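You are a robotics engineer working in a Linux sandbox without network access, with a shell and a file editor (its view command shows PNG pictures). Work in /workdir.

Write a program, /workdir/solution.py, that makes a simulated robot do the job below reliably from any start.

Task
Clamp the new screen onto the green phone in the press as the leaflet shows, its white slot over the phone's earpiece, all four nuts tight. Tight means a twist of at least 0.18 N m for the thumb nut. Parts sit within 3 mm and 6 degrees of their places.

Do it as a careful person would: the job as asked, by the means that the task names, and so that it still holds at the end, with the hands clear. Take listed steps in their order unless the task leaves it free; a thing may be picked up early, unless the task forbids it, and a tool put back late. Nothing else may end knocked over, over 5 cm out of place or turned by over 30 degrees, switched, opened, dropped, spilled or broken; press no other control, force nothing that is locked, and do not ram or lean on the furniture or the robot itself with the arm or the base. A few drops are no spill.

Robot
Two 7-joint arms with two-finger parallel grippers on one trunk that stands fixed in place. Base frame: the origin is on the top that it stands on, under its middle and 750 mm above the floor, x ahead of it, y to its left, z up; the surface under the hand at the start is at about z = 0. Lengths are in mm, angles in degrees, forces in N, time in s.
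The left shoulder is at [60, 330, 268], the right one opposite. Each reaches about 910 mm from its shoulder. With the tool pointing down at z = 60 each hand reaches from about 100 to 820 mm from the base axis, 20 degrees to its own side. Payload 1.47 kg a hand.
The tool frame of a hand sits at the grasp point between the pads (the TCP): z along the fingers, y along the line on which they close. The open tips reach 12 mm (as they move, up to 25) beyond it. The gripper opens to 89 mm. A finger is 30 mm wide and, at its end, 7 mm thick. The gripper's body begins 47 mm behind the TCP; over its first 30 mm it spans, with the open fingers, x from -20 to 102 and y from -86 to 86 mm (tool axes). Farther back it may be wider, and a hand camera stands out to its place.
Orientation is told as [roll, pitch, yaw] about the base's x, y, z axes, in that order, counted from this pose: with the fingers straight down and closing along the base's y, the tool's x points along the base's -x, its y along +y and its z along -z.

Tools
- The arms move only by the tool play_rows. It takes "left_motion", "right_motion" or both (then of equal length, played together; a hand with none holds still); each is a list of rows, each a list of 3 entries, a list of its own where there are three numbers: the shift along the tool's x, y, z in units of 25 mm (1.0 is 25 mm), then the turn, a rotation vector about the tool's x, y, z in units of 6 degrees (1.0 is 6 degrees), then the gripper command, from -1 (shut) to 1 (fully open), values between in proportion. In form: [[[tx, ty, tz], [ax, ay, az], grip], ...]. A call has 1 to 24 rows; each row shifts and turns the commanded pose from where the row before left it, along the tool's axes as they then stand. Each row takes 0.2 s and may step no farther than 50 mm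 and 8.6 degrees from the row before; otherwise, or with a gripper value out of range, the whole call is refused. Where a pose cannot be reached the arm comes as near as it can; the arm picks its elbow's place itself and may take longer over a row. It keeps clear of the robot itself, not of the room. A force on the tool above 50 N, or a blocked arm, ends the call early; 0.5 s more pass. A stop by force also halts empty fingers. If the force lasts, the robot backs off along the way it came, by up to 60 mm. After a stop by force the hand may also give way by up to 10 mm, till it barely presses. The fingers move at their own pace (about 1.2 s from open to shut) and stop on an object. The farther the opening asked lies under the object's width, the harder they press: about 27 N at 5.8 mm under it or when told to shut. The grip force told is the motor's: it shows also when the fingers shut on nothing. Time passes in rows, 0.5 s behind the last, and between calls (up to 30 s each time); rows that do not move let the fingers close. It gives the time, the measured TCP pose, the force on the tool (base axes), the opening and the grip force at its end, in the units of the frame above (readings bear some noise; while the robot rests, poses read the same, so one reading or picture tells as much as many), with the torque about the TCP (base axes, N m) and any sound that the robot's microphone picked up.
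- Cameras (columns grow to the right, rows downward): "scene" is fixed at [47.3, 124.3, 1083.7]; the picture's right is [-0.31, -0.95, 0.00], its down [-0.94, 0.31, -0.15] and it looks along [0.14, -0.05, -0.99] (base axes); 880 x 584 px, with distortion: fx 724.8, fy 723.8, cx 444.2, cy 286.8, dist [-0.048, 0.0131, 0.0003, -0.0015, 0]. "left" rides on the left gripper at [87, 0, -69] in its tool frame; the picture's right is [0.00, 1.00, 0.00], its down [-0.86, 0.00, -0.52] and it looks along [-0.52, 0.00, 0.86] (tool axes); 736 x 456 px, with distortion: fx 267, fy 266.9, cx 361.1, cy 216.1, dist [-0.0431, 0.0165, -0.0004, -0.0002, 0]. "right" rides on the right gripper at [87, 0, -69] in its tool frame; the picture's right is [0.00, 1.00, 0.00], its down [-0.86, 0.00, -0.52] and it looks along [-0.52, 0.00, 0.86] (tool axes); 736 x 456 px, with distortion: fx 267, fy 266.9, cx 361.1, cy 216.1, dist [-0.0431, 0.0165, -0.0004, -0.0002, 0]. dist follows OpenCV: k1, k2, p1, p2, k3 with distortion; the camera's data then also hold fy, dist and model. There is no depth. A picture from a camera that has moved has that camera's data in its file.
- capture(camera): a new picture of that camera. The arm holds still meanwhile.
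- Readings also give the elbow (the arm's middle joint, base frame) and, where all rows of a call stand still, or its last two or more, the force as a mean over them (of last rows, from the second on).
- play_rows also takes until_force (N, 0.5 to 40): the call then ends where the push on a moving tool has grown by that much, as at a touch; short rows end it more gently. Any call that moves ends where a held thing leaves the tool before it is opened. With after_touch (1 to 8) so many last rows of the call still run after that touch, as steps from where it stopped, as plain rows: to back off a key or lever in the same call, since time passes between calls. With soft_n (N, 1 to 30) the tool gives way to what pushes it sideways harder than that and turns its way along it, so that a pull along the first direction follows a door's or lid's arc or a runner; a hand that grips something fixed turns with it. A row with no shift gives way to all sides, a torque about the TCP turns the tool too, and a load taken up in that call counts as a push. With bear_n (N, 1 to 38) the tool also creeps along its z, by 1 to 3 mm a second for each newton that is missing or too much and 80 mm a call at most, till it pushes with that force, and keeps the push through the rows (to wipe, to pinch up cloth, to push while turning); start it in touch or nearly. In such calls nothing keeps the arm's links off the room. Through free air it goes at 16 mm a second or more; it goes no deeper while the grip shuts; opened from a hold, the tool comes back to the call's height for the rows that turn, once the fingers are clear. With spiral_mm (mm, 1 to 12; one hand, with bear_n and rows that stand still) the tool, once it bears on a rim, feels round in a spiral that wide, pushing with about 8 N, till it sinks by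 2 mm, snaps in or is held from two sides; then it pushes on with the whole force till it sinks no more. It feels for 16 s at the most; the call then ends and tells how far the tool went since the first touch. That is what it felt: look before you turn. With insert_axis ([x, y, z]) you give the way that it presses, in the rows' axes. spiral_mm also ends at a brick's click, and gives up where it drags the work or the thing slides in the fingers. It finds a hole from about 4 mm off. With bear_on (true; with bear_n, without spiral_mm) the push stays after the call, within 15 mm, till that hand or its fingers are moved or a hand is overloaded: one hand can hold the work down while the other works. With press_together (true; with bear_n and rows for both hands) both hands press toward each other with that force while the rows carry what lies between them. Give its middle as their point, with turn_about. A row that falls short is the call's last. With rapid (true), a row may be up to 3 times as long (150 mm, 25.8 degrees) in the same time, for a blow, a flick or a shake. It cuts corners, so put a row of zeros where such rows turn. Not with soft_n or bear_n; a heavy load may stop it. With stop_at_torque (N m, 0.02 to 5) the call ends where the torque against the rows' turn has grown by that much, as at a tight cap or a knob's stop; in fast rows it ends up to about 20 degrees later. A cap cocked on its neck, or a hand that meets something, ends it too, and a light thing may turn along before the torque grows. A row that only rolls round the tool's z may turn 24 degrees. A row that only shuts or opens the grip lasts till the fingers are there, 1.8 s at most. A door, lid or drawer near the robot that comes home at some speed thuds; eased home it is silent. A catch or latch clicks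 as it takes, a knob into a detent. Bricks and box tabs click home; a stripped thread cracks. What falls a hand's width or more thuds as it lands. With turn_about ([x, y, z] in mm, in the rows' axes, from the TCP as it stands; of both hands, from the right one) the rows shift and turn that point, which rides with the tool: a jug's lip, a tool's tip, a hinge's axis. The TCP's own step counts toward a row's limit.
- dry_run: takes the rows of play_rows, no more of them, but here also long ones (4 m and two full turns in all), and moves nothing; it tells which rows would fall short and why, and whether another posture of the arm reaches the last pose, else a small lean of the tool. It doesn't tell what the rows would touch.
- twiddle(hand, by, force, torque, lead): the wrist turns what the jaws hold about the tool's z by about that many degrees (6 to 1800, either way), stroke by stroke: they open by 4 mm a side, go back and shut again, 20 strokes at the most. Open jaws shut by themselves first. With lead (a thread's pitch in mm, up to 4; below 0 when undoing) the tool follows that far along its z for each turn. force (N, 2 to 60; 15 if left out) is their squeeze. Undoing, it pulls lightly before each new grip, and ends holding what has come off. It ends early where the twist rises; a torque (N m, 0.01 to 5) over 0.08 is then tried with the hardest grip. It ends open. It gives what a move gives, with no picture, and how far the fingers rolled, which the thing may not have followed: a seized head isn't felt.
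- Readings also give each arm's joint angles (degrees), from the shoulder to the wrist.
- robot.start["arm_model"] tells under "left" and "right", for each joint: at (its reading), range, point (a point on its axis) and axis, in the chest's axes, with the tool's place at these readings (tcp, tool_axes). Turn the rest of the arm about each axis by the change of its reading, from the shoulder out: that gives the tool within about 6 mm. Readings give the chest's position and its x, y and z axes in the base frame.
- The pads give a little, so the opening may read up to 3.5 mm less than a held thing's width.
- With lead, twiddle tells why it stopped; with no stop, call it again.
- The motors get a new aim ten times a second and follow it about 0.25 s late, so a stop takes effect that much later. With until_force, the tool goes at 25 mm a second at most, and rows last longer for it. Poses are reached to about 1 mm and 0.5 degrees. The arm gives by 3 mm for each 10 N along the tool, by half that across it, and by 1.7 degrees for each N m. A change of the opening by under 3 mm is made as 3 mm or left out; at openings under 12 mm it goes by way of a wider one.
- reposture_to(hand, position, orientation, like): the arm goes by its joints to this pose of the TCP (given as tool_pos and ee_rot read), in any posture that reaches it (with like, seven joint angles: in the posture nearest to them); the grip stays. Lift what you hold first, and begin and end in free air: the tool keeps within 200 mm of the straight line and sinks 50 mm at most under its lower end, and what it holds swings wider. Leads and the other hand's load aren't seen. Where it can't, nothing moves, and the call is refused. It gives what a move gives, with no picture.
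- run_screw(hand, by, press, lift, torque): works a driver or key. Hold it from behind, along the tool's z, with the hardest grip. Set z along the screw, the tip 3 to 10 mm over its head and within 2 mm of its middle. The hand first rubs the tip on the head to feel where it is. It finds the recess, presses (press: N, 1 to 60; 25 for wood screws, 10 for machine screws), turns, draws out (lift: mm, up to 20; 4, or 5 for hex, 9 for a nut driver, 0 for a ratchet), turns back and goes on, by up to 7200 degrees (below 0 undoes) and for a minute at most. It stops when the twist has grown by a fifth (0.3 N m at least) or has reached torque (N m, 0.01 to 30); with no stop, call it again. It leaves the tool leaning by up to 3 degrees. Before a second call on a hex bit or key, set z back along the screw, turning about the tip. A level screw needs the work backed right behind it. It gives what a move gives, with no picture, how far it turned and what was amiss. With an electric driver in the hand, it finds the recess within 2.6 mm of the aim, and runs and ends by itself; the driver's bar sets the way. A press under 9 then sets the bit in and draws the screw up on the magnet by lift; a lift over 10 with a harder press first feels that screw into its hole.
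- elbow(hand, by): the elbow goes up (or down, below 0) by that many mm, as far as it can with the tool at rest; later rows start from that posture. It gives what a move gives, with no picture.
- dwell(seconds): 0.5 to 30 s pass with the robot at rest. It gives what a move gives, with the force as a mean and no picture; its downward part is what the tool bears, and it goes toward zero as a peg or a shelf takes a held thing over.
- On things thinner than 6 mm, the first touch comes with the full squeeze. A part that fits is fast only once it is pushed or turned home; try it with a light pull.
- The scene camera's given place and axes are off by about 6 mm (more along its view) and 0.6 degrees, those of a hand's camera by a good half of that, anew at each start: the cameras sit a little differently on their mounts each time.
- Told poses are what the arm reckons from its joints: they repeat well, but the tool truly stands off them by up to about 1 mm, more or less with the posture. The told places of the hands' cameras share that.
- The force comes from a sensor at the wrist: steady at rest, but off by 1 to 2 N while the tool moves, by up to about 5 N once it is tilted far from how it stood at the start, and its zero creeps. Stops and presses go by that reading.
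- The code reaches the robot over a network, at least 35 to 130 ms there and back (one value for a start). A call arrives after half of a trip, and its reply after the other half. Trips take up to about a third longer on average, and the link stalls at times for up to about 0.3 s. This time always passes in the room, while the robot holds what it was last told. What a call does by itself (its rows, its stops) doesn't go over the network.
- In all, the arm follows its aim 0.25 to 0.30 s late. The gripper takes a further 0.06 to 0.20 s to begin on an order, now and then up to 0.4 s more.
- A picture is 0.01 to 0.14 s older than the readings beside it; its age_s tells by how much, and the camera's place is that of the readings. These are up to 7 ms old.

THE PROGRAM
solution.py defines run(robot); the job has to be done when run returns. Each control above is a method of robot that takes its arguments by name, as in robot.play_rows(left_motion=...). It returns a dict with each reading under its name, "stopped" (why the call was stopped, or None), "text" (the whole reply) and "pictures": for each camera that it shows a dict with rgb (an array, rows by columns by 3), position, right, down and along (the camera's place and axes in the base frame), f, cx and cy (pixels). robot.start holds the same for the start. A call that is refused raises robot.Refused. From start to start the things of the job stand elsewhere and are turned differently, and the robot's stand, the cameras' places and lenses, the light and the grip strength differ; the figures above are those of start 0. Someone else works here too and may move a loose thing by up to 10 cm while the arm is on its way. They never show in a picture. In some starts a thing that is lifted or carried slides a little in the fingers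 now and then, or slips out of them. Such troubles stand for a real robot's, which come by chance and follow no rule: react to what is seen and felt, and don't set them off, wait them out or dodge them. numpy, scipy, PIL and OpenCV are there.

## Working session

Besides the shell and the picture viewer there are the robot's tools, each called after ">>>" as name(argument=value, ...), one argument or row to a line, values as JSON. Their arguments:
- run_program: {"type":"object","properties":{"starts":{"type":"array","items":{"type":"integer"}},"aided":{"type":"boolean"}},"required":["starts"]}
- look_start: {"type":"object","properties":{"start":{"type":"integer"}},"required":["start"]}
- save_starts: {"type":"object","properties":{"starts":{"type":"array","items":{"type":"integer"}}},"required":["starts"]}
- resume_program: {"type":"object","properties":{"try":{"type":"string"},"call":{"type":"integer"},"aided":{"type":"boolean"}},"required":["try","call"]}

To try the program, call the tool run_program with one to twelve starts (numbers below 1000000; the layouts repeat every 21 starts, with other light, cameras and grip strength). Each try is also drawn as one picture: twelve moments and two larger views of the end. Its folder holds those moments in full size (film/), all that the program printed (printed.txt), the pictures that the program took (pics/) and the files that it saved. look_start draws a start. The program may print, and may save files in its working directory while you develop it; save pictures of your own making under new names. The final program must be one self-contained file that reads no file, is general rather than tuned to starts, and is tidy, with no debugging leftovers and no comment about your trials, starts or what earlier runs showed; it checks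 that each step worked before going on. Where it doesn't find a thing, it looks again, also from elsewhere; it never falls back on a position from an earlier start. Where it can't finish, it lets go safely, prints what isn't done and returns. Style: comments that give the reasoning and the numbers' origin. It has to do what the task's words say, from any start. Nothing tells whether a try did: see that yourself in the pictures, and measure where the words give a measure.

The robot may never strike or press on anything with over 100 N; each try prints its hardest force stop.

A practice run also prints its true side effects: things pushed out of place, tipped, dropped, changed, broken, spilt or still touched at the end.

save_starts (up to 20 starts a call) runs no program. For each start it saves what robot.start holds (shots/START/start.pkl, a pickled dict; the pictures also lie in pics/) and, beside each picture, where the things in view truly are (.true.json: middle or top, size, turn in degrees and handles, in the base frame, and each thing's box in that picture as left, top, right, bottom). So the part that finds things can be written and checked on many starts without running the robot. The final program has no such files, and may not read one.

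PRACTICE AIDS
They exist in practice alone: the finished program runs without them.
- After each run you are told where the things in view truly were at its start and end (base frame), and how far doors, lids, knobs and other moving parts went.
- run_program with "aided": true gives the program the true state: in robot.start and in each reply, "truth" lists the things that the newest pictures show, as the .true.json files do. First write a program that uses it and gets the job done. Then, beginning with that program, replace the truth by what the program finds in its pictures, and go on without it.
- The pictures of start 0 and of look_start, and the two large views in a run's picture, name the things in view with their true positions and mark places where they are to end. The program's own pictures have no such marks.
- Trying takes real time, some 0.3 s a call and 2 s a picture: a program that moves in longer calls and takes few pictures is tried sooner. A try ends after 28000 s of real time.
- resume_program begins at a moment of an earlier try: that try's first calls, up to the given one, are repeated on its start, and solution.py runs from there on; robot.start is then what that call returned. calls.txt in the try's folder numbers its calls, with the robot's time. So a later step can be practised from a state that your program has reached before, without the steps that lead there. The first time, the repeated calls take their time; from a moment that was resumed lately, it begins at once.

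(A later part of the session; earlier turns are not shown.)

>>> run_program(
  starts=[353,354,355,356,357,358,359,360,361,362,363],
)

```text
start 353: the program ran to its end; ended at 1802 s after 1120 calls; force stops 0; side effects: none; picture: runs/061_start353/film.png
truly, at the start (base frame, mm): press base middle [326.0, 244.0, 32.0], turned -11.0 degrees; corner stop middle [58.0, 140.0, 10.0], turned -131.0 degrees; corner stop middle [50.0, 236.0, 10.0], turned -170.0 degrees; corner stop middle [93.0, -4.0, 10.0], turned -65.0 degrees; corner stop middle [178.0, 269.0, 10.0], turned 139.0 degrees; silicone pad middle [359.0, 63.0, 3.0], turned -90.0 degrees; screenless phone middle [180.0, 445.0, 4.0], turned -171.0 degrees; new screen middle [304.0, 430.0, 13.0], turned -90.0 degrees; press plate middle [425.0, 536.0, 5.0], turned -87.0 degrees; clamp bar middle [231.0, 95.0, 6.0], turned -123.0 degrees; clamp bar middle [212.0, -148.0, 6.0], turned 106.0 degrees; thick washer middle [192.0, -47.0, 12.0], turned -90.0 degrees; thick washer middle [242.0, -47.0, 12.0], turned -90.0 degrees; thick washer middle [304.0, -47.0, 12.0], turned -91.0 degrees; thick washer middle [342.0, -47.0, 12.0], turned -90.0 degrees; thumb nut middle [131.0, 133.0, 8.0], turned 172.0 degrees
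truly, at the end (base frame, mm): press base middle [327.0, 243.0, 32.0], turned -11.0 degrees; corner stop middle [387.0, 198.0, 24.0], turned -102.0 degrees; corner stop middle [254.0, 224.0, 24.0], turned 169.0 degrees; corner stop middle [267.0, 288.0, 24.0], turned 81.0 degrees; corner stop middle [399.0, 261.0, 24.0], turned -10.0 degrees; silicone pad middle [327.0, 243.0, 16.0], turned -10.0 degrees; screenless phone middle [327.0, 243.0, 23.0], turned 169.0 degrees; new screen middle [327.0, 243.0, 27.0], turned 169.0 degrees; press plate middle [328.0, 243.0, 33.0], turned 169.0 degrees; clamp bar middle [288.0, 251.0, 44.0], turned 169.0 degrees; clamp bar middle [366.0, 235.0, 44.0], turned 169.0 degrees; thumb nut middle [297.0, 298.0, 62.0], turned -145.0 degrees; thumb nut middle [375.0, 282.0, 62.0], turned 174.0 degrees; thumb nut middle [357.0, 188.0, 62.0], turned -54.0 degrees; thumb nut middle [278.0, 203.0, 62.0], turned 15.0 degrees; zoom barrel middle [427.0, -680.0, 51.0], turned -90.0 degrees
The screen is clamped on the phone, and all four nuts are tight.

start 354: the program ran to its end; ended at 2154 s after 1292 calls; force stops 0; side effects: none; picture: runs/061_start354/film.png
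truly, at the start (base frame, mm): press base middle [299.0, 378.0, 32.0], turned -92.0 degrees; corner stop middle [191.0, 332.0, 10.0], turned -71.0 degrees; corner stop middle [108.0, 490.0, 10.0], turned 105.0 degrees; corner stop middle [65.0, 190.0, 10.0], turned -7.0 degrees; corner stop middle [164.0, 230.0, 10.0], turned -168.0 degrees; silicone pad middle [417.0, 170.0, 3.0], turned -90.0 degrees; screenless phone middle [154.0, 643.0, 4.0], turned 14.0 degrees; new screen middle [302.0, 583.0, 13.0], turned -94.0 degrees; press plate middle [411.0, 607.0, 5.0], turned -80.0 degrees; clamp bar middle [168.0, 454.0, 6.0], turned -6.0 degrees; clamp bar middle [425.0, 314.0, 6.0], turned -30.0 degrees; thick washer middle [192.0, 103.0, 12.0], turned -90.0 degrees; thick washer middle [242.0, 103.0, 12.0], turned -90.0 degrees; thick washer middle [292.0, 103.0, 12.0], turned -90.0 degrees; thick washer middle [342.0, 103.0, 12.0], turned -90.0 degrees; thumb nut middle [483.0, 74.0, 8.0], turned -21.0 degrees
truly, at the end (base frame, mm): press base middle [298.0, 376.0, 32.0], turned -93.0 degrees; corner stop middle [326.0, 307.0, 24.0], turned -92.0 degrees; corner stop middle [335.0, 441.0, 24.0], turned -2.0 degrees; corner stop middle [270.0, 445.0, 24.0], turned 86.0 degrees; corner stop middle [262.0, 311.0, 24.0], turned 177.0 degrees; silicone pad middle [298.0, 375.0, 16.0], turned -95.0 degrees; screenless phone middle [298.0, 376.0, 23.0], turned -94.0 degrees; new screen middle [298.0, 376.0, 27.0], turned -94.0 degrees; press plate middle [299.0, 375.0, 33.0], turned -94.0 degrees; clamp bar middle [295.0, 337.0, 44.0], turned 86.0 degrees; clamp bar middle [301.0, 415.0, 44.0], turned 87.0 degrees; thick washer middle [253.0, 419.0, 52.0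], turned -101.0 degrees; thick washer middle [248.0, 339.0, 52.0], turned 70.0 degrees; thick washer middle [344.0, 334.0, 52.0], turned -32.0 degrees; thick washer middle [348.0, 413.0, 52.0], turned -25.0 degrees; thumb nut middle [344.0, 334.0, 62.0], turned -61.0 degrees
The screen is clamped on the phone, and all four nuts are tight.

start 355: the program ran to its end; ended at 1621 s after 1017 calls; force stops 0; side effects: none; picture: runs/061_start355/film.png
truly, at the start (base frame, mm): press base middle [349.0, 284.0, 32.0], turned -90.0 degrees; corner stop middle [100.0, 78.0, 10.0], turned 86.0 degrees; corner stop middle [476.0, 265.0, 10.0], turned -83.0 degrees; corner stop middle [242.0, 376.0, 10.0], turned 101.0 degrees; corner stop middle [233.0, 213.0, 10.0], turned -119.0 degrees; silicone pad middle [467.0, 70.0, 3.0], turned -90.0 degrees; screenless phone middle [232.0, 491.0, 4.0], turned -95.0 degrees; new screen middle [354.0, 480.0, 13.0], turned -90.0 degrees; press plate middle [438.0, 477.0, 5.0], turned -97.0 degrees; clamp bar middle [324.0, 153.0, 6.0], turned 88.0 degrees; clamp bar middle [352.0, 60.0, 6.0], turned 106.0 degrees; thick washer middle [242.0, 3.0, 12.0], turned -90.0 degrees; thick washer middle [282.0, 3.0, 12.0], turned -92.0 degrees; thick washer middle [342.0, 3.0, 12.0], turned -90.0 degrees; thick washer middle [392.0, 3.0, 12.0], turned -90.0 degrees; thumb nut middle [258.0, -60.0, 8.0], turned -20.0 degrees
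truly, at the end (base frame, mm): press base middle [349.0, 284.0, 32.0], turned -90.0 degrees; corner stop middle [316.0, 351.0, 24.0], turned 90.0 degrees; corner stop middle [382.0, 217.0, 24.0], turned -90.0 degrees; corner stop middle [381.0, 352.0, 24.0], turned 1.0 degrees; corner stop middle [317.0, 216.0, 24.0], turned 180.0 degrees; silicone pad middle [348.0, 285.0, 16.0], turned -90.0 degrees; screenless phone middle [350.0, 284.0, 23.0], turned -90.0 degrees; new screen middle [350.0, 284.0, 27.0], turned -90.0 degrees; press plate middle [350.0, 284.0, 33.0], turned -90.0 degrees; clamp bar middle [350.0, 323.0, 44.0], turned 91.0 degrees; clamp bar middle [350.0, 244.0, 44.0], turned 91.0 degrees; thick washer middle [302.0, 244.0, 52.0], turned -90.0 degrees; thick washer middle [398.0, 245.0, 52.0], turned -60.0 degrees; thumb nut middle [301.0, 244.0, 62.0], turned -116.0 degrees; thumb nut middle [301.0, 324.0, 62.0], turned -92.0 degrees; thumb nut middle [397.0, 245.0, 62.0], turned 63.0 degrees
The screen is clamped on the phone, and all four nuts are tight.

start 356: the program ran to its end; ended at 1926 s after 1170 calls; force stops 0; side effects: none; picture: runs/061_start356/film.png
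truly, at the start (base frame, mm): press base middle [349.0, 207.0, 32.0], turned 177.0 degrees; corner stop middle [110.0, 127.0, 10.0], turned -18.0 degrees; corner stop middle [186.0, 148.0, 10.0], turned -153.0 degrees; corner stop middle [171.0, 283.0, 10.0], turned 52.0 degrees; silicone pad middle [459.0, -7.0, 3.0], turned -85.0 degrees; screenless phone middle [159.0, 458.0, 4.0], turned -24.0 degrees; new screen middle [350.0, 382.0, 13.0], turned -89.0 degrees; press plate middle [535.0, 463.0, 5.0], turned -111.0 degrees; clamp bar middle [333.0, 55.0, 6.0], turned -147.0 degrees; clamp bar middle [274.0, -55.0, 6.0], turned -89.0 degrees; thick washer middle [242.0, -97.0, 12.0], turned -90.0 degrees; thick washer middle [292.0, -97.0, 12.0], turned -90.0 degrees; thick washer middle [342.0, -97.0, 12.0], turned -90.0 degrees; thick washer middle [392.0, -97.0, 12.0], turned -90.0 degrees; thumb nut middle [375.0, -205.0, 8.0], turned -80.0 degrees; thumb nut middle [89.0, -186.0, 8.0], turned -43.0 degrees
truly, at the end (base frame, mm): press base middle [349.0, 206.0, 32.0], turned 177.0 degrees; corner stop middle [415.0, 171.0, 24.0], turned -95.0 degrees; corner stop middle [418.0, 235.0, 24.0], turned -3.0 degrees; corner stop middle [280.0, 178.0, 24.0], turned 177.0 degrees; corner stop middle [284.0, 242.0, 24.0], turned 87.0 degrees; screenless phone middle [350.0, 206.0, 23.0], turned -3.0 degrees; press plate middle [349.0, 206.0, 33.0], turned 177.0 degrees; clamp bar middle [389.0, 204.0, 44.0], turned 177.0 degrees; clamp bar middle [310.0, 208.0, 44.0], turned -3.0 degrees; thick washer middle [307.0, 161.0, 52.0], turned -65.0 degrees; thumb nut middle [307.0, 161.0, 62.0], turned -138.0 degrees; thumb nut middle [312.0, 256.0, 62.0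], turned -127.0 degrees; thumb nut middle [386.0, 156.0, 62.0], turned 175.0 degrees; thumb nut middle [391.0, 252.0, 62.0], turned -139.0 degrees; eyepiece middle [382.0, -725.0, 22.0], turned -90.0 degrees; zoom barrel middle [477.0, -730.0, 51.0], turned -90.0 degrees
The screen is clamped on the phone, and all four nuts are tight.

start 357: the program ran to its end; ended at 1707 s after 1091 calls; force stops 0; side effects: none; picture: runs/061_start357/film.png
truly, at the start (base frame, mm): press base middle [397.0, 226.0, 32.0], turned -5.0 degrees; corner stop middle [88.0, 110.0, 10.0], turned 123.0 degrees; corner stop middle [187.0, 290.0, 10.0], turned -121.0 degrees; corner stop middle [317.0, 479.0, 10.0], turned -166.0 degrees; corner stop middle [203.0, 222.0, 10.0], turned -112.0 degrees; silicone pad middle [440.0, 57.0, 3.0], turned -71.0 degrees; screenless phone middle [202.0, 449.0, 4.0], turned -115.0 degrees; new screen middle [354.0, 380.0, 13.0], turned -90.0 degrees; press plate middle [504.0, 427.0, 5.0], turned 178.0 degrees; clamp bar middle [287.0, 52.0, 6.0], turned 159.0 degrees; clamp bar middle [160.0, -99.0, 6.0], turned 131.0 degrees; thick washer middle [242.0, -97.0, 12.0], turned -90.0 degrees; thick washer middle [292.0, -97.0, 12.0], turned -90.0 degrees; thick washer middle [342.0, -97.0, 12.0], turned -90.0 degrees; thick washer middle [392.0, -97.0, 12.0], turned -90.0 degrees; thumb nut middle [451.0, -81.0, 8.0], turned 16.0 degrees
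truly, at the end (base frame, mm): press base middle [396.0, 225.0, 32.0], turned -6.0 degrees; corner stop middle [325.0, 199.0, 24.0], turned 175.0 degrees; corner stop middle [460.0, 186.0, 24.0], turned -97.0 degrees; corner stop middle [332.0, 264.0, 24.0], turned 85.0 degrees; corner stop middle [466.0, 250.0, 24.0], turned -4.0 degrees; silicone pad middle [395.0, 226.0, 16.0], turned -6.0 degrees; screenless phone middle [396.0, 224.0, 23.0], turned -6.0 degrees; new screen middle [397.0, 225.0, 27.0], turned -5.0 degrees; press plate middle [396.0, 224.0, 33.0], turned 174.0 degrees; clamp bar middle [357.0, 228.0, 44.0], turned 174.0 degrees; clamp bar middle [436.0, 222.0, 44.0], turned 175.0 degrees; thick washer middle [352.0, 180.0, 52.0], turned 115.0 degrees; thick washer middle [431.0, 173.0, 52.0], turned -65.0 degrees; thumb nut middle [431.0, 173.0, 62.0], turned -55.0 degrees; thumb nut middle [361.0, 276.0, 62.0], turned 58.0 degrees; thumb nut middle [351.0, 181.0, 62.0], turned -120.0 degrees
The screen is clamped on the phone, and all four nuts are tight.

start 358: the program ran to its end; ended at 1534 s after 811 calls; force stops 0; side effects: none; picture: runs/061_start358/film.png
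truly, at the start (base frame, mm): press base middle [345.0, 363.0, 32.0], turned 140.0 degrees; corner stop middle [435.0, 65.0, 10.0], turned -86.0 degrees; corner stop middle [303.0, 169.0, 10.0], turned -65.0 degrees; corner stop middle [181.0, 451.0, 10.0], turned 180.0 degrees; corner stop middle [174.0, 385.0, 10.0], turned -38.0 degrees; silicone pad middle [462.0, 165.0, 3.0], turned -88.0 degrees; screenless phone middle [159.0, 569.0, 4.0], turned -176.0 degrees; new screen middle [354.0, 580.0, 13.0], turned -90.0 degrees; press plate middle [440.0, 581.0, 5.0], turned -111.0 degrees; clamp bar middle [337.0, 225.0, 6.0], turned -90.0 degrees; clamp bar middle [68.0, 203.0, 6.0], turned -108.0 degrees; thick washer middle [242.0, 103.0, 12.0], turned -90.0 degrees; thick washer middle [306.0, 103.0, 12.0], turned -92.0 degrees; thick washer middle [342.0, 103.0, 12.0], turned -90.0 degrees; thick washer middle [392.0, 103.0, 12.0], turned -90.0 degrees; thumb nut middle [82.0, 62.0, 8.0], turned 100.0 degrees
truly, at the end (base frame, mm): press base middle [345.0, 363.0, 32.0], turned 140.0 degrees; corner stop middle [418.0, 344.0, 24.0], turned -40.0 degrees; corner stop middle [376.0, 294.0, 24.0], turned -129.0 degrees; corner stop middle [272.0, 381.0, 24.0], turned 141.0 degrees; corner stop middle [314.0, 431.0, 24.0], turned 50.0 degrees; silicone pad middle [346.0, 363.0, 17.0], turned -40.0 degrees; screenless phone middle [345.0, 363.0, 24.0], turned 140.0 degrees; new screen middle [345.0, 363.0, 27.0], turned 140.0 degrees; press plate middle [346.0, 363.0, 33.0], turned 140.0 degrees; clamp bar middle [376.0, 338.0, 44.0], turned -40.0 degrees; clamp bar middle [315.0, 388.0, 44.0], turned -40.0 degrees; thick washer middle [245.0, 203.0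, 9.0], turned -115.0 degrees; thick washer middle [345.0, 300.0, 52.0], turned -43.0 degrees; thick washer middle [346.0, 425.0, 52.0], turned 121.0 degrees; thick washer middle [406.0, 374.0, 52.0], turned -40.0 degrees; thumb nut middle [82.0, 62.0, 8.0], turned 100.0 degrees
Not done (no hand can take the washer): 1 washer to put on, 4 nut to put on, 4 stop to make fast

start 359: the program ran to its end; ended at 3006 s after 1481 calls; force stops 0; side effects: none; picture: runs/061_start359/film.png
truly, at the start (base frame, mm): press base middle [361.0, 297.0, 32.0], turned -99.0 degrees; corner stop middle [460.0, 73.0, 10.0], turned 16.0 degrees; corner stop middle [162.0, 297.0, 10.0], turned -167.0 degrees; corner stop middle [126.0, -75.0, 10.0], turned 42.0 degrees; corner stop middle [225.0, 346.0, 10.0], turned 98.0 degrees; silicone pad middle [556.0, -25.0, 3.0], turned 74.0 degrees; screenless phone middle [224.0, 536.0, 4.0], turned -131.0 degrees; new screen middle [354.0, 480.0, 13.0], turned -90.0 degrees; press plate middle [477.0, 603.0, 5.0], turned 44.0 degrees; clamp bar middle [284.0, 97.0, 6.0], turned -9.0 degrees; clamp bar middle [130.0, 79.0, 6.0], turned -40.0 degrees; thick washer middle [242.0, 3.0, 12.0], turned -90.0 degrees; thick washer middle [292.0, 3.0, 12.0], turned -90.0 degrees; thick washer middle [342.0, 3.0, 12.0], turned -90.0 degrees; thick washer middle [392.0, 3.0, 12.0], turned -90.0 degrees; thumb nut middle [235.0, -173.0, 8.0], turned 39.0 degrees
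truly, at the end (base frame, mm): press base middle [361.0, 297.0, 32.0], turned -99.0 degrees; corner stop middle [319.0, 235.0, 24.0], turned 169.0 degrees; corner stop middle [339.0, 369.0, 24.0], turned 82.0 degrees; corner stop middle [361.0, 115.0, 10.0], turned -168.0 degrees; corner stop middle [403.0, 359.0, 24.0], turned -8.0 degrees; silicone pad middle [361.0, 295.0, 17.0], turned 81.0 degrees; screenless phone middle [362.0, 297.0, 24.0], turned 81.0 degrees; new screen middle [362.0, 298.0, 27.0], turned 81.0 degrees; press plate middle [362.0, 297.0, 33.0], turned 82.0 degrees; clamp bar middle [356.0, 257.0, 44.0], turned 81.0 degrees; clamp bar middle [368.0, 337.0, 44.0], turned -99.0 degrees; thick washer middle [321.0, 330.0, 16.0], turned -136.0 degrees; thick washer middle [308.0, 265.0, 52.0], turned -68.0 degrees; thick washer middle [414.0, 329.0, 52.0], turned -38.0 degrees; thick washer middle [402.0, 250.0, 52.0], turned -73.0 degrees; thumb nut middle [235.0, -173.0, 8.0], turned 39.0 degrees
Not done (no hand can take the washer): 1 washer to put on, 4 nut to put on, 4 stop to make fast

start 360: the program ran to its end; ended at 1852 s after 1120 calls; force stops 0; side effects: none; picture: runs/061_start360/film.png
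truly, at the start (base frame, mm): press base middle [325.0, 378.0, 32.0], turned -88.0 degrees; corner stop middle [468.0, 283.0, 10.0], turned 124.0 degrees; corner stop middle [281.0, 208.0, 10.0], turned 112.0 degrees; corner stop middle [188.0, 478.0, 10.0], turned -119.0 degrees; corner stop middle [194.0, 294.0, 10.0], turned -168.0 degrees; silicone pad middle [466.0, 172.0, 3.0], turned -89.0 degrees; new screen middle [354.0, 580.0, 13.0], turned -90.0 degrees; press plate middle [488.0, 666.0, 5.0], turned 55.0 degrees; clamp bar middle [130.0, 189.0, 6.0], turned 36.0 degrees; clamp bar middle [342.0, -13.0, 6.0], turned -91.0 degrees; thick washer middle [242.0, 103.0, 12.0], turned -90.0 degrees; thick washer middle [292.0, 103.0, 12.0], turned -90.0 degrees; thick washer middle [342.0, 103.0, 12.0], turned -90.0 degrees; thick washer middle [392.0, 103.0, 12.0], turned -90.0 degrees; thumb nut middle [110.0, 76.0, 8.0], turned -106.0 degrees; thumb nut middle [471.0, 71.0, 8.0], turned -32.0 degrees
truly, at the end (base frame, mm): press base middle [324.0, 378.0, 32.0], turned -88.0 degrees; corner stop middle [360.0, 312.0, 24.0], turned -89.0 degrees; corner stop middle [295.0, 310.0, 24.0], turned -177.0 degrees; corner stop middle [289.0, 444.0, 24.0], turned 93.0 degrees; corner stop middle [354.0, 447.0, 24.0], turned 2.0 degrees; screenless phone middle [325.0, 378.0, 23.0], turned 92.0 degrees; new screen middle [325.0, 379.0, 27.0], turned 92.0 degrees; press plate middle [325.0, 378.0, 33.0], turned 93.0 degrees; clamp bar middle [323.0, 417.0, 44.0], turned 92.0 degrees; clamp bar middle [326.0, 338.0, 44.0], turned -88.0 degrees; thick washer middle [275.0, 415.0, 52.0], turned -126.0 degrees; thick washer middle [371.0, 420.0, 52.0], turned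 -27.0 degrees; thick washer middle [374.0, 341.0, 52.0], turned -58.0 degrees; thumb nut middle [275.0, 416.0, 61.0], turned 50.0 degrees; thumb nut middle [374.0, 340.0, 62.0], turned -59.0 degrees; thumb nut middle [278.0, 336.0, 61.0], turned -75.0 degrees
The screen is clamped on the phone, and all four nuts are tight.

start 361: the program ran to its end; ended at 1673 s after 923 calls; force stops 0; side effects: none; picture: runs/061_start361/film.png
truly, at the start (base frame, mm): press base middle [368.0, 370.0, 32.0], turned -57.0 degrees; corner stop middle [68.0, 152.0, 10.0], turned 2.0 degrees; corner stop middle [212.0, 365.0, 10.0], turned -64.0 degrees; corner stop middle [187.0, 274.0, 10.0], turned 26.0 degrees; silicone pad middle [375.0, 156.0, 3.0], turned -8.0 degrees; screenless phone middle [229.0, 551.0, 4.0], turned 6.0 degrees; new screen middle [349.0, 575.0, 13.0], turned -92.0 degrees; press plate middle [469.0, 682.0, 5.0], turned 165.0 degrees; clamp bar middle [341.0, 226.0, 6.0], turned -91.0 degrees; clamp bar middle [143.0, 219.0, 6.0], turned -95.0 degrees; thick washer middle [242.0, 103.0, 12.0], turned -90.0 degrees; thick washer middle [292.0, 103.0, 12.0], turned -90.0 degrees; thick washer middle [342.0, 103.0, 12.0], turned -90.0 degrees; thick washer middle [381.0, 102.0, 12.0], turned -92.0 degrees; thumb nut middle [127.0, 46.0, 8.0], turned -105.0 degrees; thumb nut middle [562.0, 33.0, 8.0], turned -33.0 degrees
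truly, at the end (base frame, mm): press base middle [368.0, 370.0, 32.0], turned -57.0 degrees; corner stop middle [359.0, 444.0, 24.0], turned 33.0 degrees; corner stop middle [304.0, 409.0, 24.0], turned 123.0 degrees; corner stop middle [432.0, 331.0, 24.0], turned -57.0 degrees; corner stop middle [377.0, 296.0, 24.0], turned -147.0 degrees; silicone pad middle [369.0, 372.0, 17.0], turned 123.0 degrees; screenless phone middle [369.0, 370.0, 24.0], turned -57.0 degrees; press plate middle [369.0, 370.0, 33.0], turned 123.0 degrees; clamp bar middle [391.0, 337.0, 44.0], turned -57.0 degrees; clamp bar middle [347.0, 404.0, 44.0], turned -57.0 degrees; thick washer middle [387.0, 430.0, 52.0], turned -27.0 degrees; thick washer middle [305.0, 342.0, 9.0], turned -20.0 degrees; thick washer middle [350.0, 311.0, 52.0], turned -131.0 degrees; thick washer middle [431.0, 363.0, 52.0], turned -59.0 degrees; thumb nut middle [127.0, 46.0, 8.0], turned -105.0 degrees; thumb nut middle [562.0, 33.0, 8.0], turned -33.0 degrees
Not done (the washer can be neither grasped nor slid clear): 1 washer to put on, 4 nut to put on, 4 stop to make fast

start 362: the program ran to its end; ended at 2064 s after 1274 calls; force stops 0; side effects: none; picture: runs/061_start362/film.png
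truly, at the start (base frame, mm): press base middle [357.0, 375.0, 32.0], turned -90.0 degrees; corner stop middle [216.0, 507.0, 10.0], turned -148.0 degrees; corner stop middle [183.0, 429.0, 10.0], turned 103.0 degrees; corner stop middle [473.0, 343.0, 10.0], turned 32.0 degrees; corner stop middle [284.0, 509.0, 10.0], turned 76.0 degrees; silicone pad middle [467.0, 170.0, 3.0], turned -90.0 degrees; screenless phone middle [103.0, 524.0, 4.0], turned 101.0 degrees; new screen middle [354.0, 580.0, 13.0], turned -90.0 degrees; press plate middle [440.0, 575.0, 5.0], turned -90.0 degrees; clamp bar middle [360.0, 203.0, 6.0], turned -41.0 degrees; clamp bar middle [178.0, 223.0, 6.0], turned 136.0 degrees; thick washer middle [247.0, 102.0, 12.0], turned -87.0 degrees; thick washer middle [292.0, 103.0, 12.0], turned -90.0 degrees; thick washer middle [342.0, 103.0, 12.0], turned -90.0 degrees; thick washer middle [392.0, 103.0, 12.0], turned -90.0 degrees; thumb nut middle [283.0, 40.0, 8.0], turned 99.0 degrees
truly, at the end (base frame, mm): press base middle [357.0, 375.0, 32.0], turned -90.0 degrees; corner stop middle [390.0, 442.0, 24.0], turned 2.0 degrees; corner stop middle [389.0, 307.0, 24.0], turned -90.0 degrees; corner stop middle [325.0, 442.0, 24.0], turned 90.0 degrees; corner stop middle [324.0, 307.0, 24.0], turned 179.0 degrees; silicone pad middle [358.0, 374.0, 16.0], turned -89.0 degrees; screenless phone middle [357.0, 374.0, 23.0], turned 90.0 degrees; press plate middle [357.0, 374.0, 33.0], turned -90.0 degrees; clamp bar middle [358.0, 334.0, 44.0], turned -90.0 degrees; clamp bar middle [357.0, 414.0, 44.0], turned 90.0 degrees; thick washer middle [308.0, 335.0, 51.0], turned -19.0 degrees; thick washer middle [309.0, 414.0, 51.0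], turned -30.0 degrees; thick washer middle [404.0, 414.0, 52.0], turned -30.0 degrees; thick washer middle [404.0, 335.0, 52.0], turned -61.0 degrees; thumb nut middle [405.0, 335.0, 62.0], turned 146.0 degrees; thumb nut middle [309.0, 415.0, 61.0], turned 61.0 degrees
The screen is clamped on the phone, and all four nuts are tight.

start 363: the program ran to its end; ended at 2800 s after 1421 calls; force stops 0; side effects: none; picture: runs/061_start363/film.png
truly, at the start (base frame, mm): press base middle [318.0, 65.0, 32.0], turned 77.0 degrees; corner stop middle [181.0, -242.0, 10.0], turned -141.0 degrees; corner stop middle [112.0, -156.0, 10.0], turned 151.0 degrees; corner stop middle [100.0, -2.0, 10.0], turned 146.0 degrees; corner stop middle [190.0, 66.0, 10.0], turned 38.0 degrees; silicone pad middle [464.0, -100.0, 3.0], turned -91.0 degrees; screenless phone middle [273.0, 271.0, 4.0], turned -92.0 degrees; new screen middle [354.0, 280.0, 13.0], turned -90.0 degrees; press plate middle [415.0, 422.0, 5.0], turned -3.0 degrees; clamp bar middle [346.0, -86.0, 6.0], turned -95.0 degrees; clamp bar middle [327.0, -143.0, 6.0], turned -97.0 degrees; thick washer middle [242.0, -197.0, 12.0], turned -90.0 degrees; thick washer middle [292.0, -197.0, 12.0], turned -90.0 degrees; thick washer middle [342.0, -197.0, 12.0], turned -90.0 degrees; thick washer middle [392.0, -197.0, 12.0], turned -90.0 degrees; thumb nut middle [213.0, -107.0, 8.0], turned 81.0 degrees
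truly, at the end (base frame, mm): press base middle [318.0, 65.0, 32.0], turned 77.0 degrees; corner stop middle [335.0, -8.0, 24.0], turned -103.0 degrees; corner stop middle [272.0, 6.0, 24.0], turned 167.0 degrees; corner stop middle [365.0, 124.0, 24.0], turned -13.0 degrees; corner stop middle [302.0, 138.0, 24.0], turned 78.0 degrees; silicone pad middle [319.0, 65.0, 17.0], turned -103.0 degrees; screenless phone middle [319.0, 65.0, 24.0], turned -103.0 degrees; new screen middle [318.0, 65.0, 27.0], turned -103.0 degrees; press plate middle [319.0, 64.0, 33.0], turned -103.0 degrees; clamp bar middle [310.0, 26.0, 44.0], turned -103.0 degrees; clamp bar middle [327.0, 104.0, 44.0], turned -103.0 degrees; thick washer middle [207.0, -26.0, 9.0], turned -120.0 degrees; thick washer middle [262.0, 37.0, 52.0], turned 113.0 degrees; thick washer middle [356.0, 16.0, 52.0], turned -89.0 degrees; thick washer middle [374.0, 93.0, 52.0], turned -72.0 degrees; thumb nut middle [213.0, -107.0, 8.0], turned 81.0 degrees
Not done (a washer is nowhere to be seen): 1 washer to put on, 4 nut to put on, 4 stop to make fast
```

```bash
cd /workdir && ls && wc -l src/*.py && ls dev | head -150 && ls bak
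```

```text
__pycache__
bak
dev
pics
runs
shots
show_truth.py
solution.py
src
start0
   134 src/a_geometry.py
   188 src/b_shapes.py
   254 src/c_vision.py
   353 src/d_finding.py
   177 src/e_room.py
   304 src/f_arms.py
   310 src/g_plans.py
   310 src/h_bench.py
    94 src/i_planner.py
   207 src/j_errand.py
   308 src/k_job.py
  2639 total
build.sh
cal.pkl
calls.py
core0.py
e1.py
e10.py
e11.py
e12.py
e13.py
e14.py
e2.py
e3.py
e4.py
e5.py
e6.py
e60.py
e61.py
e62.py
e63.py
e64.py
e65.py
e66.py
e67.py
e68.py
e69.py
e7.py
e8.py
e9.py
e_scr.py
e_stub.py
e_to.py
e_to2.py
e_up.py
found.pkl
inj.sh
lib.py
mk.sh
mlib.py
mount0.pkl
nt.sh
pics.py
replay.py
resume.py
sheet.py
stat.py
sub.py
sum.sh
t1.py
t10.py
t11.py
t12.py
t13.py
t14.py
t2.py
t20.py
t21.py
t22.py
t23.py
t24.py
t25.py
t26.py
t27.py
t28.py
t29.py
t3.py
t30.py
t31.py
t32.py
t33.py
t34.py
t35.py
t36.py
t37.py
t38.py
t39.py
t4.py
t40.py
t41.py
t42.py
t43.py
t44.py
t45.py
t46.py
t47.py
t5.py
t50.py
t51.py
t6.py
t60.py
t61.py
t62.py
t63.py
t64.py
t65.py
t66.py
t67.py
t68.py
t69.py
t7.py
t70.py
t71.py
t72.py
t73.py
t74.py
t75.py
t76.py
t77.py
t8.py
t9.py
tail.py
tr.py
unused.py
why.py
zoom.py
zp.py
025
027
028
033
035
038
040
041b
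044
047
049
052
056
057
060
```

```bash
cd /workdir && cat dev/sum.sh dev/build.sh dev/replay.py dev/resume.py; ls -d */ ; ls runs* 2>/dev/null | tail
```

```text
#!/bin/bash
# sum.sh RUN [n] : setbacks and last lines of each try of that run
for d in /workdir/runs/$1_start${3:-*}; do echo "== $(basename $d) $(tail -1 $d/calls.txt | cut -d' ' -f1-3) $(tail -1 $d/notes.txt) refused $(grep -c REFUSED $d/notes.txt) $(grep -o 'DONE\|GAVE UP' $d/notes.txt)"
awk '/ PLAN /{p=$3" "substr($4,1,1)} /SETBACK|LAY DOWN|SOUND|Error|REFOUND|50 N|blocked/{print "  ["p"] "$0}' $d/notes.txt | sed 's/SETBACK //; s/hand did not get where it should//; s/stopped in row//; s/; the commanded.*//; s/(left hand)//; s/(right hand)//' | cut -c1-125 | head -${2:-14}; done
#!/bin/bash
# build.sh dev [inject-dict] -> with logging; build.sh -> final (note() lines removed)
cd /workdir
if [ "$1" = dev ]; then cat src/*.py dev/tail.py | sed "s/^#INJECT/INJECT = dict($2)/" > solution.py
else cat src/*.py | grep -v '^ *note(' > solution.py; fi
python3 -m py_compile solution.py && wc -l solution.py
from lib import *
import lib
class End(BaseException): pass
class Replay:
    """Gives back a recorded run's replies; raises End at call `upto`."""
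    class Refused(Exception): pass
    def __init__(s,run,upto=10**9):
        s.dir=glob.glob(f'/workdir/runs/{run}*')[0] if '_' not in run else '/workdir/runs/'+run
        s.start,s.log=pickle.load(open(s.dir+'/rec.pkl','rb'));s.i=0;s.upto=upto;s.truth=None
        for c,p in (s.start.get('pictures') or {}).items():
            if os.path.exists(f'{s.dir}/pics/000_{c}.png'): p['rgb']=s.pic(0,c)
    def pic(s,n,c):
        if n:
            fs=sorted((f for f in os.listdir(s.dir+'/pics') if f.endswith('.png') and not f.startswith('000')),key=lambda f:int(f.split('_')[0]))
            f=fs[::-1][sum(l[0]=='capture' for l in s.log[n:])];assert c in f
        else: f=f'000_{c}.png'
        return np.ascontiguousarray(cv2.imread(f'{s.dir}/pics/{f}')[...,::-1])
    def reply(s,i):
        n,k,r=s.log[i-1]
        if n=='capture': r=dict(r,pictures={c:dict(p,rgb=s.pic(i,c)) for c,p in r['pictures'].items()})
        return r
    def __getattr__(s,name):
        def f(**k):
            if s.i>=min(len(s.log),s.upto): raise End
            n,k0,r=s.log[s.i]
            if n!=name: print('DIVERGED at',s.i+1,n,name);raise End
            s.i+=1
            if isinstance(r,str): raise s.Refused(r)
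            s.truth=r.get('truth',s.truth)
            return s.reply(s.i)
        return f
def locals_at_end(f):
    """runs f; on any exception gives {function name: locals}"""
    import traceback
    try: f()
    except BaseException as e:
        tb=e.__traceback__;out={}
        while tb: out[tb.tb_frame.f_code.co_name]=tb.tb_frame.f_locals;tb=tb.tb_next
        print('ended by',type(e).__name__,e);return out
def bench_at(run,n):
    """the bench of that snapshot (n as in the SNAP note), and a function that gives the view of a call"""
    import zlib
    R=Replay(run);d=pickle.loads(pickle.load(open(R.dir+'/snaps.pkl','rb'))[n]);R.start={**d['readings'],**R.start} if 'arm_model' not in R.start else R.start
    b=Bench(R);b.fixed=np.frombuffer(zlib.decompress(d['fixed']),np.float16).astype(np.float32).reshape(-1,b.fixed.shape[1]);b.fixed=np.pad(b.fixed,((0,len(CELLS)-len(b.fixed)),(0,0)),constant_values=1000);b.foreign=np.frombuffer(__import__('zlib').decompress(d['foreign']),np.float16).astype(np.float32).reshape(b.fixed.shape) if 'foreign' in d else np.where(b.fixed>=1,np.minimum(b.fixed,TALL),0)*(b.own_body==0);b.rail_yaw=d['rail_yaw']
    for v in d['parts']: b.parts.append(Part(v['kind'],v['pose']));vars(b.parts[-1]).update(v)
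    for v in d.get('lost',()): b.lost.append(Part(v['kind'],v['pose']));vars(b.lost[-1]).update(v)
    b.press=b.loose('press')[0]
    for k,(cs,pose) in d['supports'].items(): b.supports[k]=(functools.reduce(Shape.solid,cs,Shape()),pose)
    b.arms[0].readings.update(d['readings'])
    for a,v in zip(b.arms,d['arms']): vars(a.mount).update(v.pop('mount'));vars(a).update(v)
    def view(i):
        c=R.log[i-1][1]['camera'];w=next(l[2][c+'_gripper_width'] for l in R.log[i-1::-1] if isinstance(l[2],dict) and 'time_s' in l[2])
        return View(R.reply(i)['pictures'][c],b.arms[c=='left'].mount,w)
    return b,view,R
# resume.py RUN_startS CALL [exp.py] : builds solution.py that goes on from that snapshot (exp.py defines resumed(bench))
import sys,pickle,base64,glob
S=pickle.load(open(f'/workdir/runs/{sys.argv[1]}/snaps.pkl','rb'));n=int(sys.argv[2])
exp=open(sys.argv[3]).read() if len(sys.argv)>3 else 'def resumed(bench):\n    assemble(bench)\n'
src=''.join(open(f).read() for f in sorted(glob.glob('/workdir/src/*.py')))
open('/workdir/solution.py','w').write(src+open('/workdir/dev/tail.py').read().replace('#RESUME',f'_BASE, _DATA = {n}, {base64.b64encode(S[n])!r}\n'+exp))
__pycache__/
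bak/
dev/
pics/
runs/
shots/
src/
start0/
061_start354
061_start355
061_start356
061_start357
061_start358
061_start359
061_start360
061_start361
061_start362
061_start363
```

```bash
cd /workdir && cat src/a_geometry.py src/b_shapes.py
```

```text
"""Builds up the phone press as its leaflet shows: corner stops, pad, phone, screen, plate, bars, washers
and nuts, and then tightens the nuts crosswise.

The hands' cameras survey the table and are calibrated on the parts themselves. Each part is measured
again from close by, carried by whichever arm reaches both it and its seat (or else by way of the table),
set in by feel, and checked in a picture. A part that was moved or has slipped is searched for, and is
slid clear or turned back on its feet if need be. All four nuts are turned snug before any is turned
tight by the wrist's torque, and at the end the stops are looked over once more.
"""
import collections
import contextlib
import functools
import itertools

import cv2
import numpy as np
from scipy import ndimage
from scipy.spatial import ConvexHull
from scipy.spatial.transform import Rotation


# --------------------------------------------------------------------------------------
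# Poses: 4 x 4 matrices, in mm; angles are in degrees throughout.
# --------------------------------------------------------------------------------------

def frame(position=(0, 0, 0), axes=None):
    pose = np.eye(4)
    pose[:3, 3] = position
    if axes is not None:
        pose[:3, :3] = axes
    return pose


def shift(x=0.0, y=0.0, z=0.0):
    return frame((x, y, z))


def twist(motion):
    """A pose from six numbers: a shift and a rotation vector."""
    return frame(motion[:3], cv2.Rodrigues(np.radians(np.array(motion[3:], float)))[0])


def untwist(pose):
    return np.r_[pose[:3, 3], Rotation.from_matrix(pose[:3, :3]).as_rotvec(degrees=True)]


def turn(x=0.0, y=0.0, z=0.0):
    return twist((0, 0, 0, x, y, z))


def upright(x, y, yaw=0.0, z=0.0):
    return twist((x, y, z, 0, 0, yaw))


def inverse(pose):
    return np.linalg.inv(pose)


def nudged(pose, motion):
    """The pose shifted along the base's axes, and turned about them where it stands."""
    step = twist(motion)
    return frame(place_of(pose) + place_of(step), step[:3, :3] @ pose[:3, :3])


def tilt_up(way):
    """The least turn that makes a direction point straight up."""
    axis = np.cross(way, (0, 0, 1))
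    angle = np.degrees(np.arctan2(norm(axis), way[2]))
    return turn(*angle * unit(axis)) if norm(axis) > 1e-6 else turn(x=angle)


def apply(pose, points):
    return np.asarray(points, float) @ pose[:3, :3].T + pose[:3, 3]


def place_of(pose):
    return pose[:3, 3]


def yaw_of(pose):
    return np.degrees(np.arctan2(pose[1, 0], pose[0, 0]))


def lean_of(pose):
    """How far a pose's z axis is from the vertical, up or down."""
    return np.degrees(np.arccos(min(1.0, abs(pose[2, 2]))))


def norm(vectors):
    return np.linalg.norm(vectors, axis=-1)


def unit(vectors):
    return vectors / np.maximum(norm(vectors), 1e-9)[..., None]


def apart(a, b):
    """The distance and the angle between two poses."""
    step = untwist(inverse(a) @ b)
    return norm(step[:3]), norm(step[3:])


def blend(a, b, share):
    return a @ twist(share * untwist(inverse(a) @ b))


def raised(pose, by):
    return shift(z=by) @ pose


def at_least(pose, z):
    return raised(pose, max(z - pose[2, 3], 0))


def backed(tool, by):
    """A tool's pose drawn back along its fingers."""
    return tool @ shift(z=-by)


def ramp(value, zero, one):
    """A soft threshold: 0 at `zero` and beyond, 1 at `one` and beyond."""
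    return np.clip((value - zero) / (one - zero), 0, 1)


# The tool with its fingers straight down, from which the robot counts its orientation.
DOWN = turn(y=180)


def tool_pose(position, roll_pitch_yaw):
    return frame(position, Rotation.from_euler('xyz', roll_pitch_yaw, degrees=True).as_matrix()) @ DOWN


def roll_pitch_yaw(pose):
    return Rotation.from_matrix((pose @ DOWN)[:3, :3]).as_euler('xyz', degrees=True)


# --------------------------------------------------------------------------------------
# Shapes. All sizes were measured in close pictures of the kit and of the hand.
# --------------------------------------------------------------------------------------

def oblong(length, width, radius=0.0, at=(0, 0)):
    """The outline of a rectangle with rounded corners, anticlockwise."""
    points = []
    for k, (sx, sy) in enumerate(((1, 1), (-1, 1), (-1, -1), (1, -1))):
        for angle in np.radians(90 * k + np.linspace(0, 90, 4 if radius else 1)):
            points.append((sx * (length / 2 - radius) + radius * np.cos(angle),
                           sy * (width / 2 - radius) + radius * np.sin(angle)))
    return np.array(points) + at


def disc(diameter, at=(0, 0), sides=24):
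    """A polygon whose sides, where edges are sampled, touch the circle."""
    angles = np.arange(sides) * 2 * np.pi / sides
    return diameter / 2 / np.cos(np.pi / sides) * np.c_[np.cos(angles), np.sin(angles)] + at


def at_height(outline, z):
    return np.c_[outline, np.full(len(outline), float(z))]


def prism(outline, low, high):
    return np.r_[at_height(outline, low), at_height(outline, high)]


class Shape:
    """Convex solids, which hide and obstruct, and samples of the edges that pictures show.

    An edge sample is a point, the edge's direction, the normals of the two faces that meet
    there, and 1 if the edge is sharp or 0 if it shows only as an outline.
    """

    def __init__(self, spacing=4.0):
        self.spacing = spacing
        self.corners, self.planes = [], []
        self.edges = np.zeros((0, 13))

    def solid(self, corners):
        self.corners.append(corners)
        self.planes.append(np.unique(ConvexHull(corners).equations.round(6), axis=0))
        return self

    def edge(self, a, b, normal1, normal2, sharp=1):
        # Long edges are sampled more thinly, so that short ones keep their say in a fit.
        count = int(np.clip(round(norm(b - a) / self.spacing), 1, 14))
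        points = a + (b - a) * ((np.arange(count) + 0.5) / count)[:, None]
        rest = np.r_[unit(b - a), normal1, normal2, sharp]
        self.edges = np.r_[self.edges, np.c_[points, np.tile(rest, (count, 1))]]

    def walls(self, *levels):
        """The edges of an upright body that is given as (outline, z) from its foot up."""
        rings = [at_height(outline, z) for outline, z in levels]
        count = len(rings[0])
        sides = [unit(np.cross(np.roll(a, -1, 0) - a, b - a)) for a, b in zip(rings, rings[1:])]
        faces = [np.tile((0, 0, -1), (count, 1))] + sides + [np.tile((0, 0, 1), (count, 1))]
        for k, ring in enumerate(rings):
            for i in range(count):
                j = (i + 1) % count
                if faces[k][i] @ faces[k + 1][i] < 0.99:
                    self.edge(ring[i], ring[j], faces[k][i], faces[k + 1][i])
                if k and ring[0, 2] - rings[k - 1][0, 2] > 3:
                    self.edge(rings[k - 1][j], ring[j], faces[k][i], faces[k][j],
                              faces[k][i] @ faces[k][j] < 0.5)
        return self

    def body(self, *levels):
        return self.solid(np.concatenate([at_height(*level) for level in levels])).walls(*levels)

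    def block(self, outline, low, high):
        return self.body((outline, low), (outline, high))

    def mark(self, outline, z, facing=1):
        """The rim of a hole or of a patch on a face that looks up (or down)."""
        rim = at_height(outline, z)
        for a, b in zip(rim, np.roll(rim, -1, 0)):
            self.edge(a, b, (0, 0, facing), (0, 0, facing))
        return self

    def hides(self, eye, points):
        """Which of the points lie in or behind a solid, seen from `eye` (all in own axes)."""
        hidden = np.zeros(len(points), bool)
        for planes in self.planes:
            # Shrunk by 0.3 mm, so that a solid doesn't hide the edges on its own faces.
            start = planes[:, :3] @ eye + planes[:, 3] + 0.3
            rate = (points - eye) @ planes[:, :3].T
            rate[abs(rate) < 1e-9] = 1e-9
            enter = np.where(rate < 0, -start / rate, 0).max(1)
            leave = np.where(rate > 0, -start / rate, 1).min(1)
            hidden |= np.maximum(enter, 0) < np.minimum(leave, 1)
        return hidden

    def depth(self, points):
        """How far the deepest of the points lies inside a solid (in own axes)."""
        return max(-(points @ planes[:, :3].T + planes[:, 3]).max(1).min() for planes in self.planes)


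BASE_TOP, PEG_TOP, STUD_TOP = 14.0, 27.0, 64.0
CORNERS = ((1, 1), (-1, 1), (-1, -1), (1, -1))
PEGS = np.array(CORNERS) * (75.5, 40.5)
STUDS = np.array(CORNERS) * (40.0, 48.0)


def press_shape():
    shape = Shape().block(oblong(190, 130, 6), 0, BASE_TOP)
    for peg, stud in zip(PEGS, STUDS):
        shape.body((oblong(8, 8, at=peg), BASE_TOP), (oblong(8, 8, at=peg), PEG_TOP - 2),
                   (oblong(6, 6, at=peg), PEG_TOP))
        shape.body((disc(7.5, stud, 12), BASE_TOP), (disc(7.5, stud, 12), STUD_TOP - 2),
                   (disc(6, stud, 12), STUD_TOP))
    return shape


def stop_shape():
    """A square socket at the origin; its arms reach along -x and -y and are chamfered inside."""
    def outline(inner):
        return np.array([(8, 8), (-8, 8), (-8, 1), (-24, 1), (-24, inner), (inner, inner),
                         (inner, -24), (1, -24), (1, -8), (8, -8)], float)
    shape = Shape(2.5).walls((outline(-8), 0), (outline(-8), 16.6), (outline(-5.6), 19))
    for block in (oblong(16, 16), oblong(25, 9, at=(-11.5, -3.5)), oblong(9, 25, at=(-3.5, -11.5))):
        shape.solid(np.r_[prism(block, 0, 16.6), at_height(np.where(block == -8, -5.6, block), 19)])
    return shape.mark(oblong(8.4, 8.4), 19).mark(oblong(8.4, 8.4), 0, -1)


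def holed(shape, diameter, height, places=((0, 0),)):
    for at in places:
        shape.mark(disc(diameter, at, 16), height).mark(disc(diameter, at, 16), 0, -1)
    return shape


PANEL, BATTERY = oblong(104, 54, at=(-7.7, 0)), oblong(24, 14, at=(-31.7, 0))
EARPIECE, SLOT = oblong(5, 18, at=(57.7, 0)), oblong(3.2, 18, at=(57.8, 0))
SHAPES = {
    'press': press_shape(),
    'stop': stop_shape(),
    'pad': Shape().block(oblong(132, 62, 6), 0, 6),
    'phone': Shape().block(oblong(134, 64, 7), 0, 8).mark(PANEL, 6.5).mark(BATTERY, 6.5).mark(EARPIECE, 6.5),
    'screen': Shape().block(oblong(131, 61, 6), 0, 2).mark(SLOT, 2),
    'plate': Shape().block(oblong(132, 62, 6.5), 0, 10),
    'bar': holed(Shape().block(oblong(124, 24), 0, 12), 10, 12, ((48, 0), (-48, 0))),
    'washer': holed(Shape().block(disc(20), 0, 4), 9, 4),
    'nut': holed(Shape().block(disc(16), 0, 6).block(disc(28), 6, 16), 8.8, 16),
}

HEIGHT = {kind: max(corners[:, 2].max() for corners in shape.corners) for kind, shape in SHAPES.items()}


def lowest_point(kind, pose):
    return apply(pose, np.concatenate(SHAPES[kind].corners))[:, 2].min()


def lying(kind, up):
    """A part's pose on the table with that direction of its own pointing up, its middle over the origin."""
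    corners = apply(tilt_up(up), np.concatenate(SHAPES[kind].corners))
    return shift(*-corners.mean(0)[:2], -corners[:, 2].min()) @ tilt_up(up)


OPEN = 89.0


def tip_reach(opening):
    """How far the tips stand beyond the TCP: the fingers swing on links of 55 mm."""
    return np.sqrt(55 ** 2 - ((opening - 17.9) / 2) ** 2) - 29.6


def finger_sections(opening):
    """A finger's sections from its tip up, as (half width, inner y, outer y, z) at both ends."""
    y, z = opening / 2, tip_reach(opening)
    return (((15, y, y + 7.5, z), (15, y, y + 7.5, z - 7)),
            ((15, y, y + 14, z - 7), (15, y, y + 17, z - 42)),
            ((19, y, y + 17, z - 42), (19, y, y + 36, z - 62)),
            ((19, y, y + 36, z - 62), (19, min(y, 20), y + 42, -77)))


@functools.lru_cache(maxsize=None)
def hand_shape(opening, margin=1.5):
    """What of the hand its own camera sees, grown by a margin, in the tool frame."""
    shape = Shape().solid(prism(oblong(66 + 2 * margin, 120), -140, margin - 47))
    for side in (1, -1):
        for section in finger_sections(opening):
            shape.solid(np.array([(sx * (half + margin), side * y, z + grow * margin)
                                  for (half, inner, outer, z), grow in zip(section, (1, -1))
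                                  for sx in (1, -1) for y in (inner - margin, outer + margin)]))
    return shape
```

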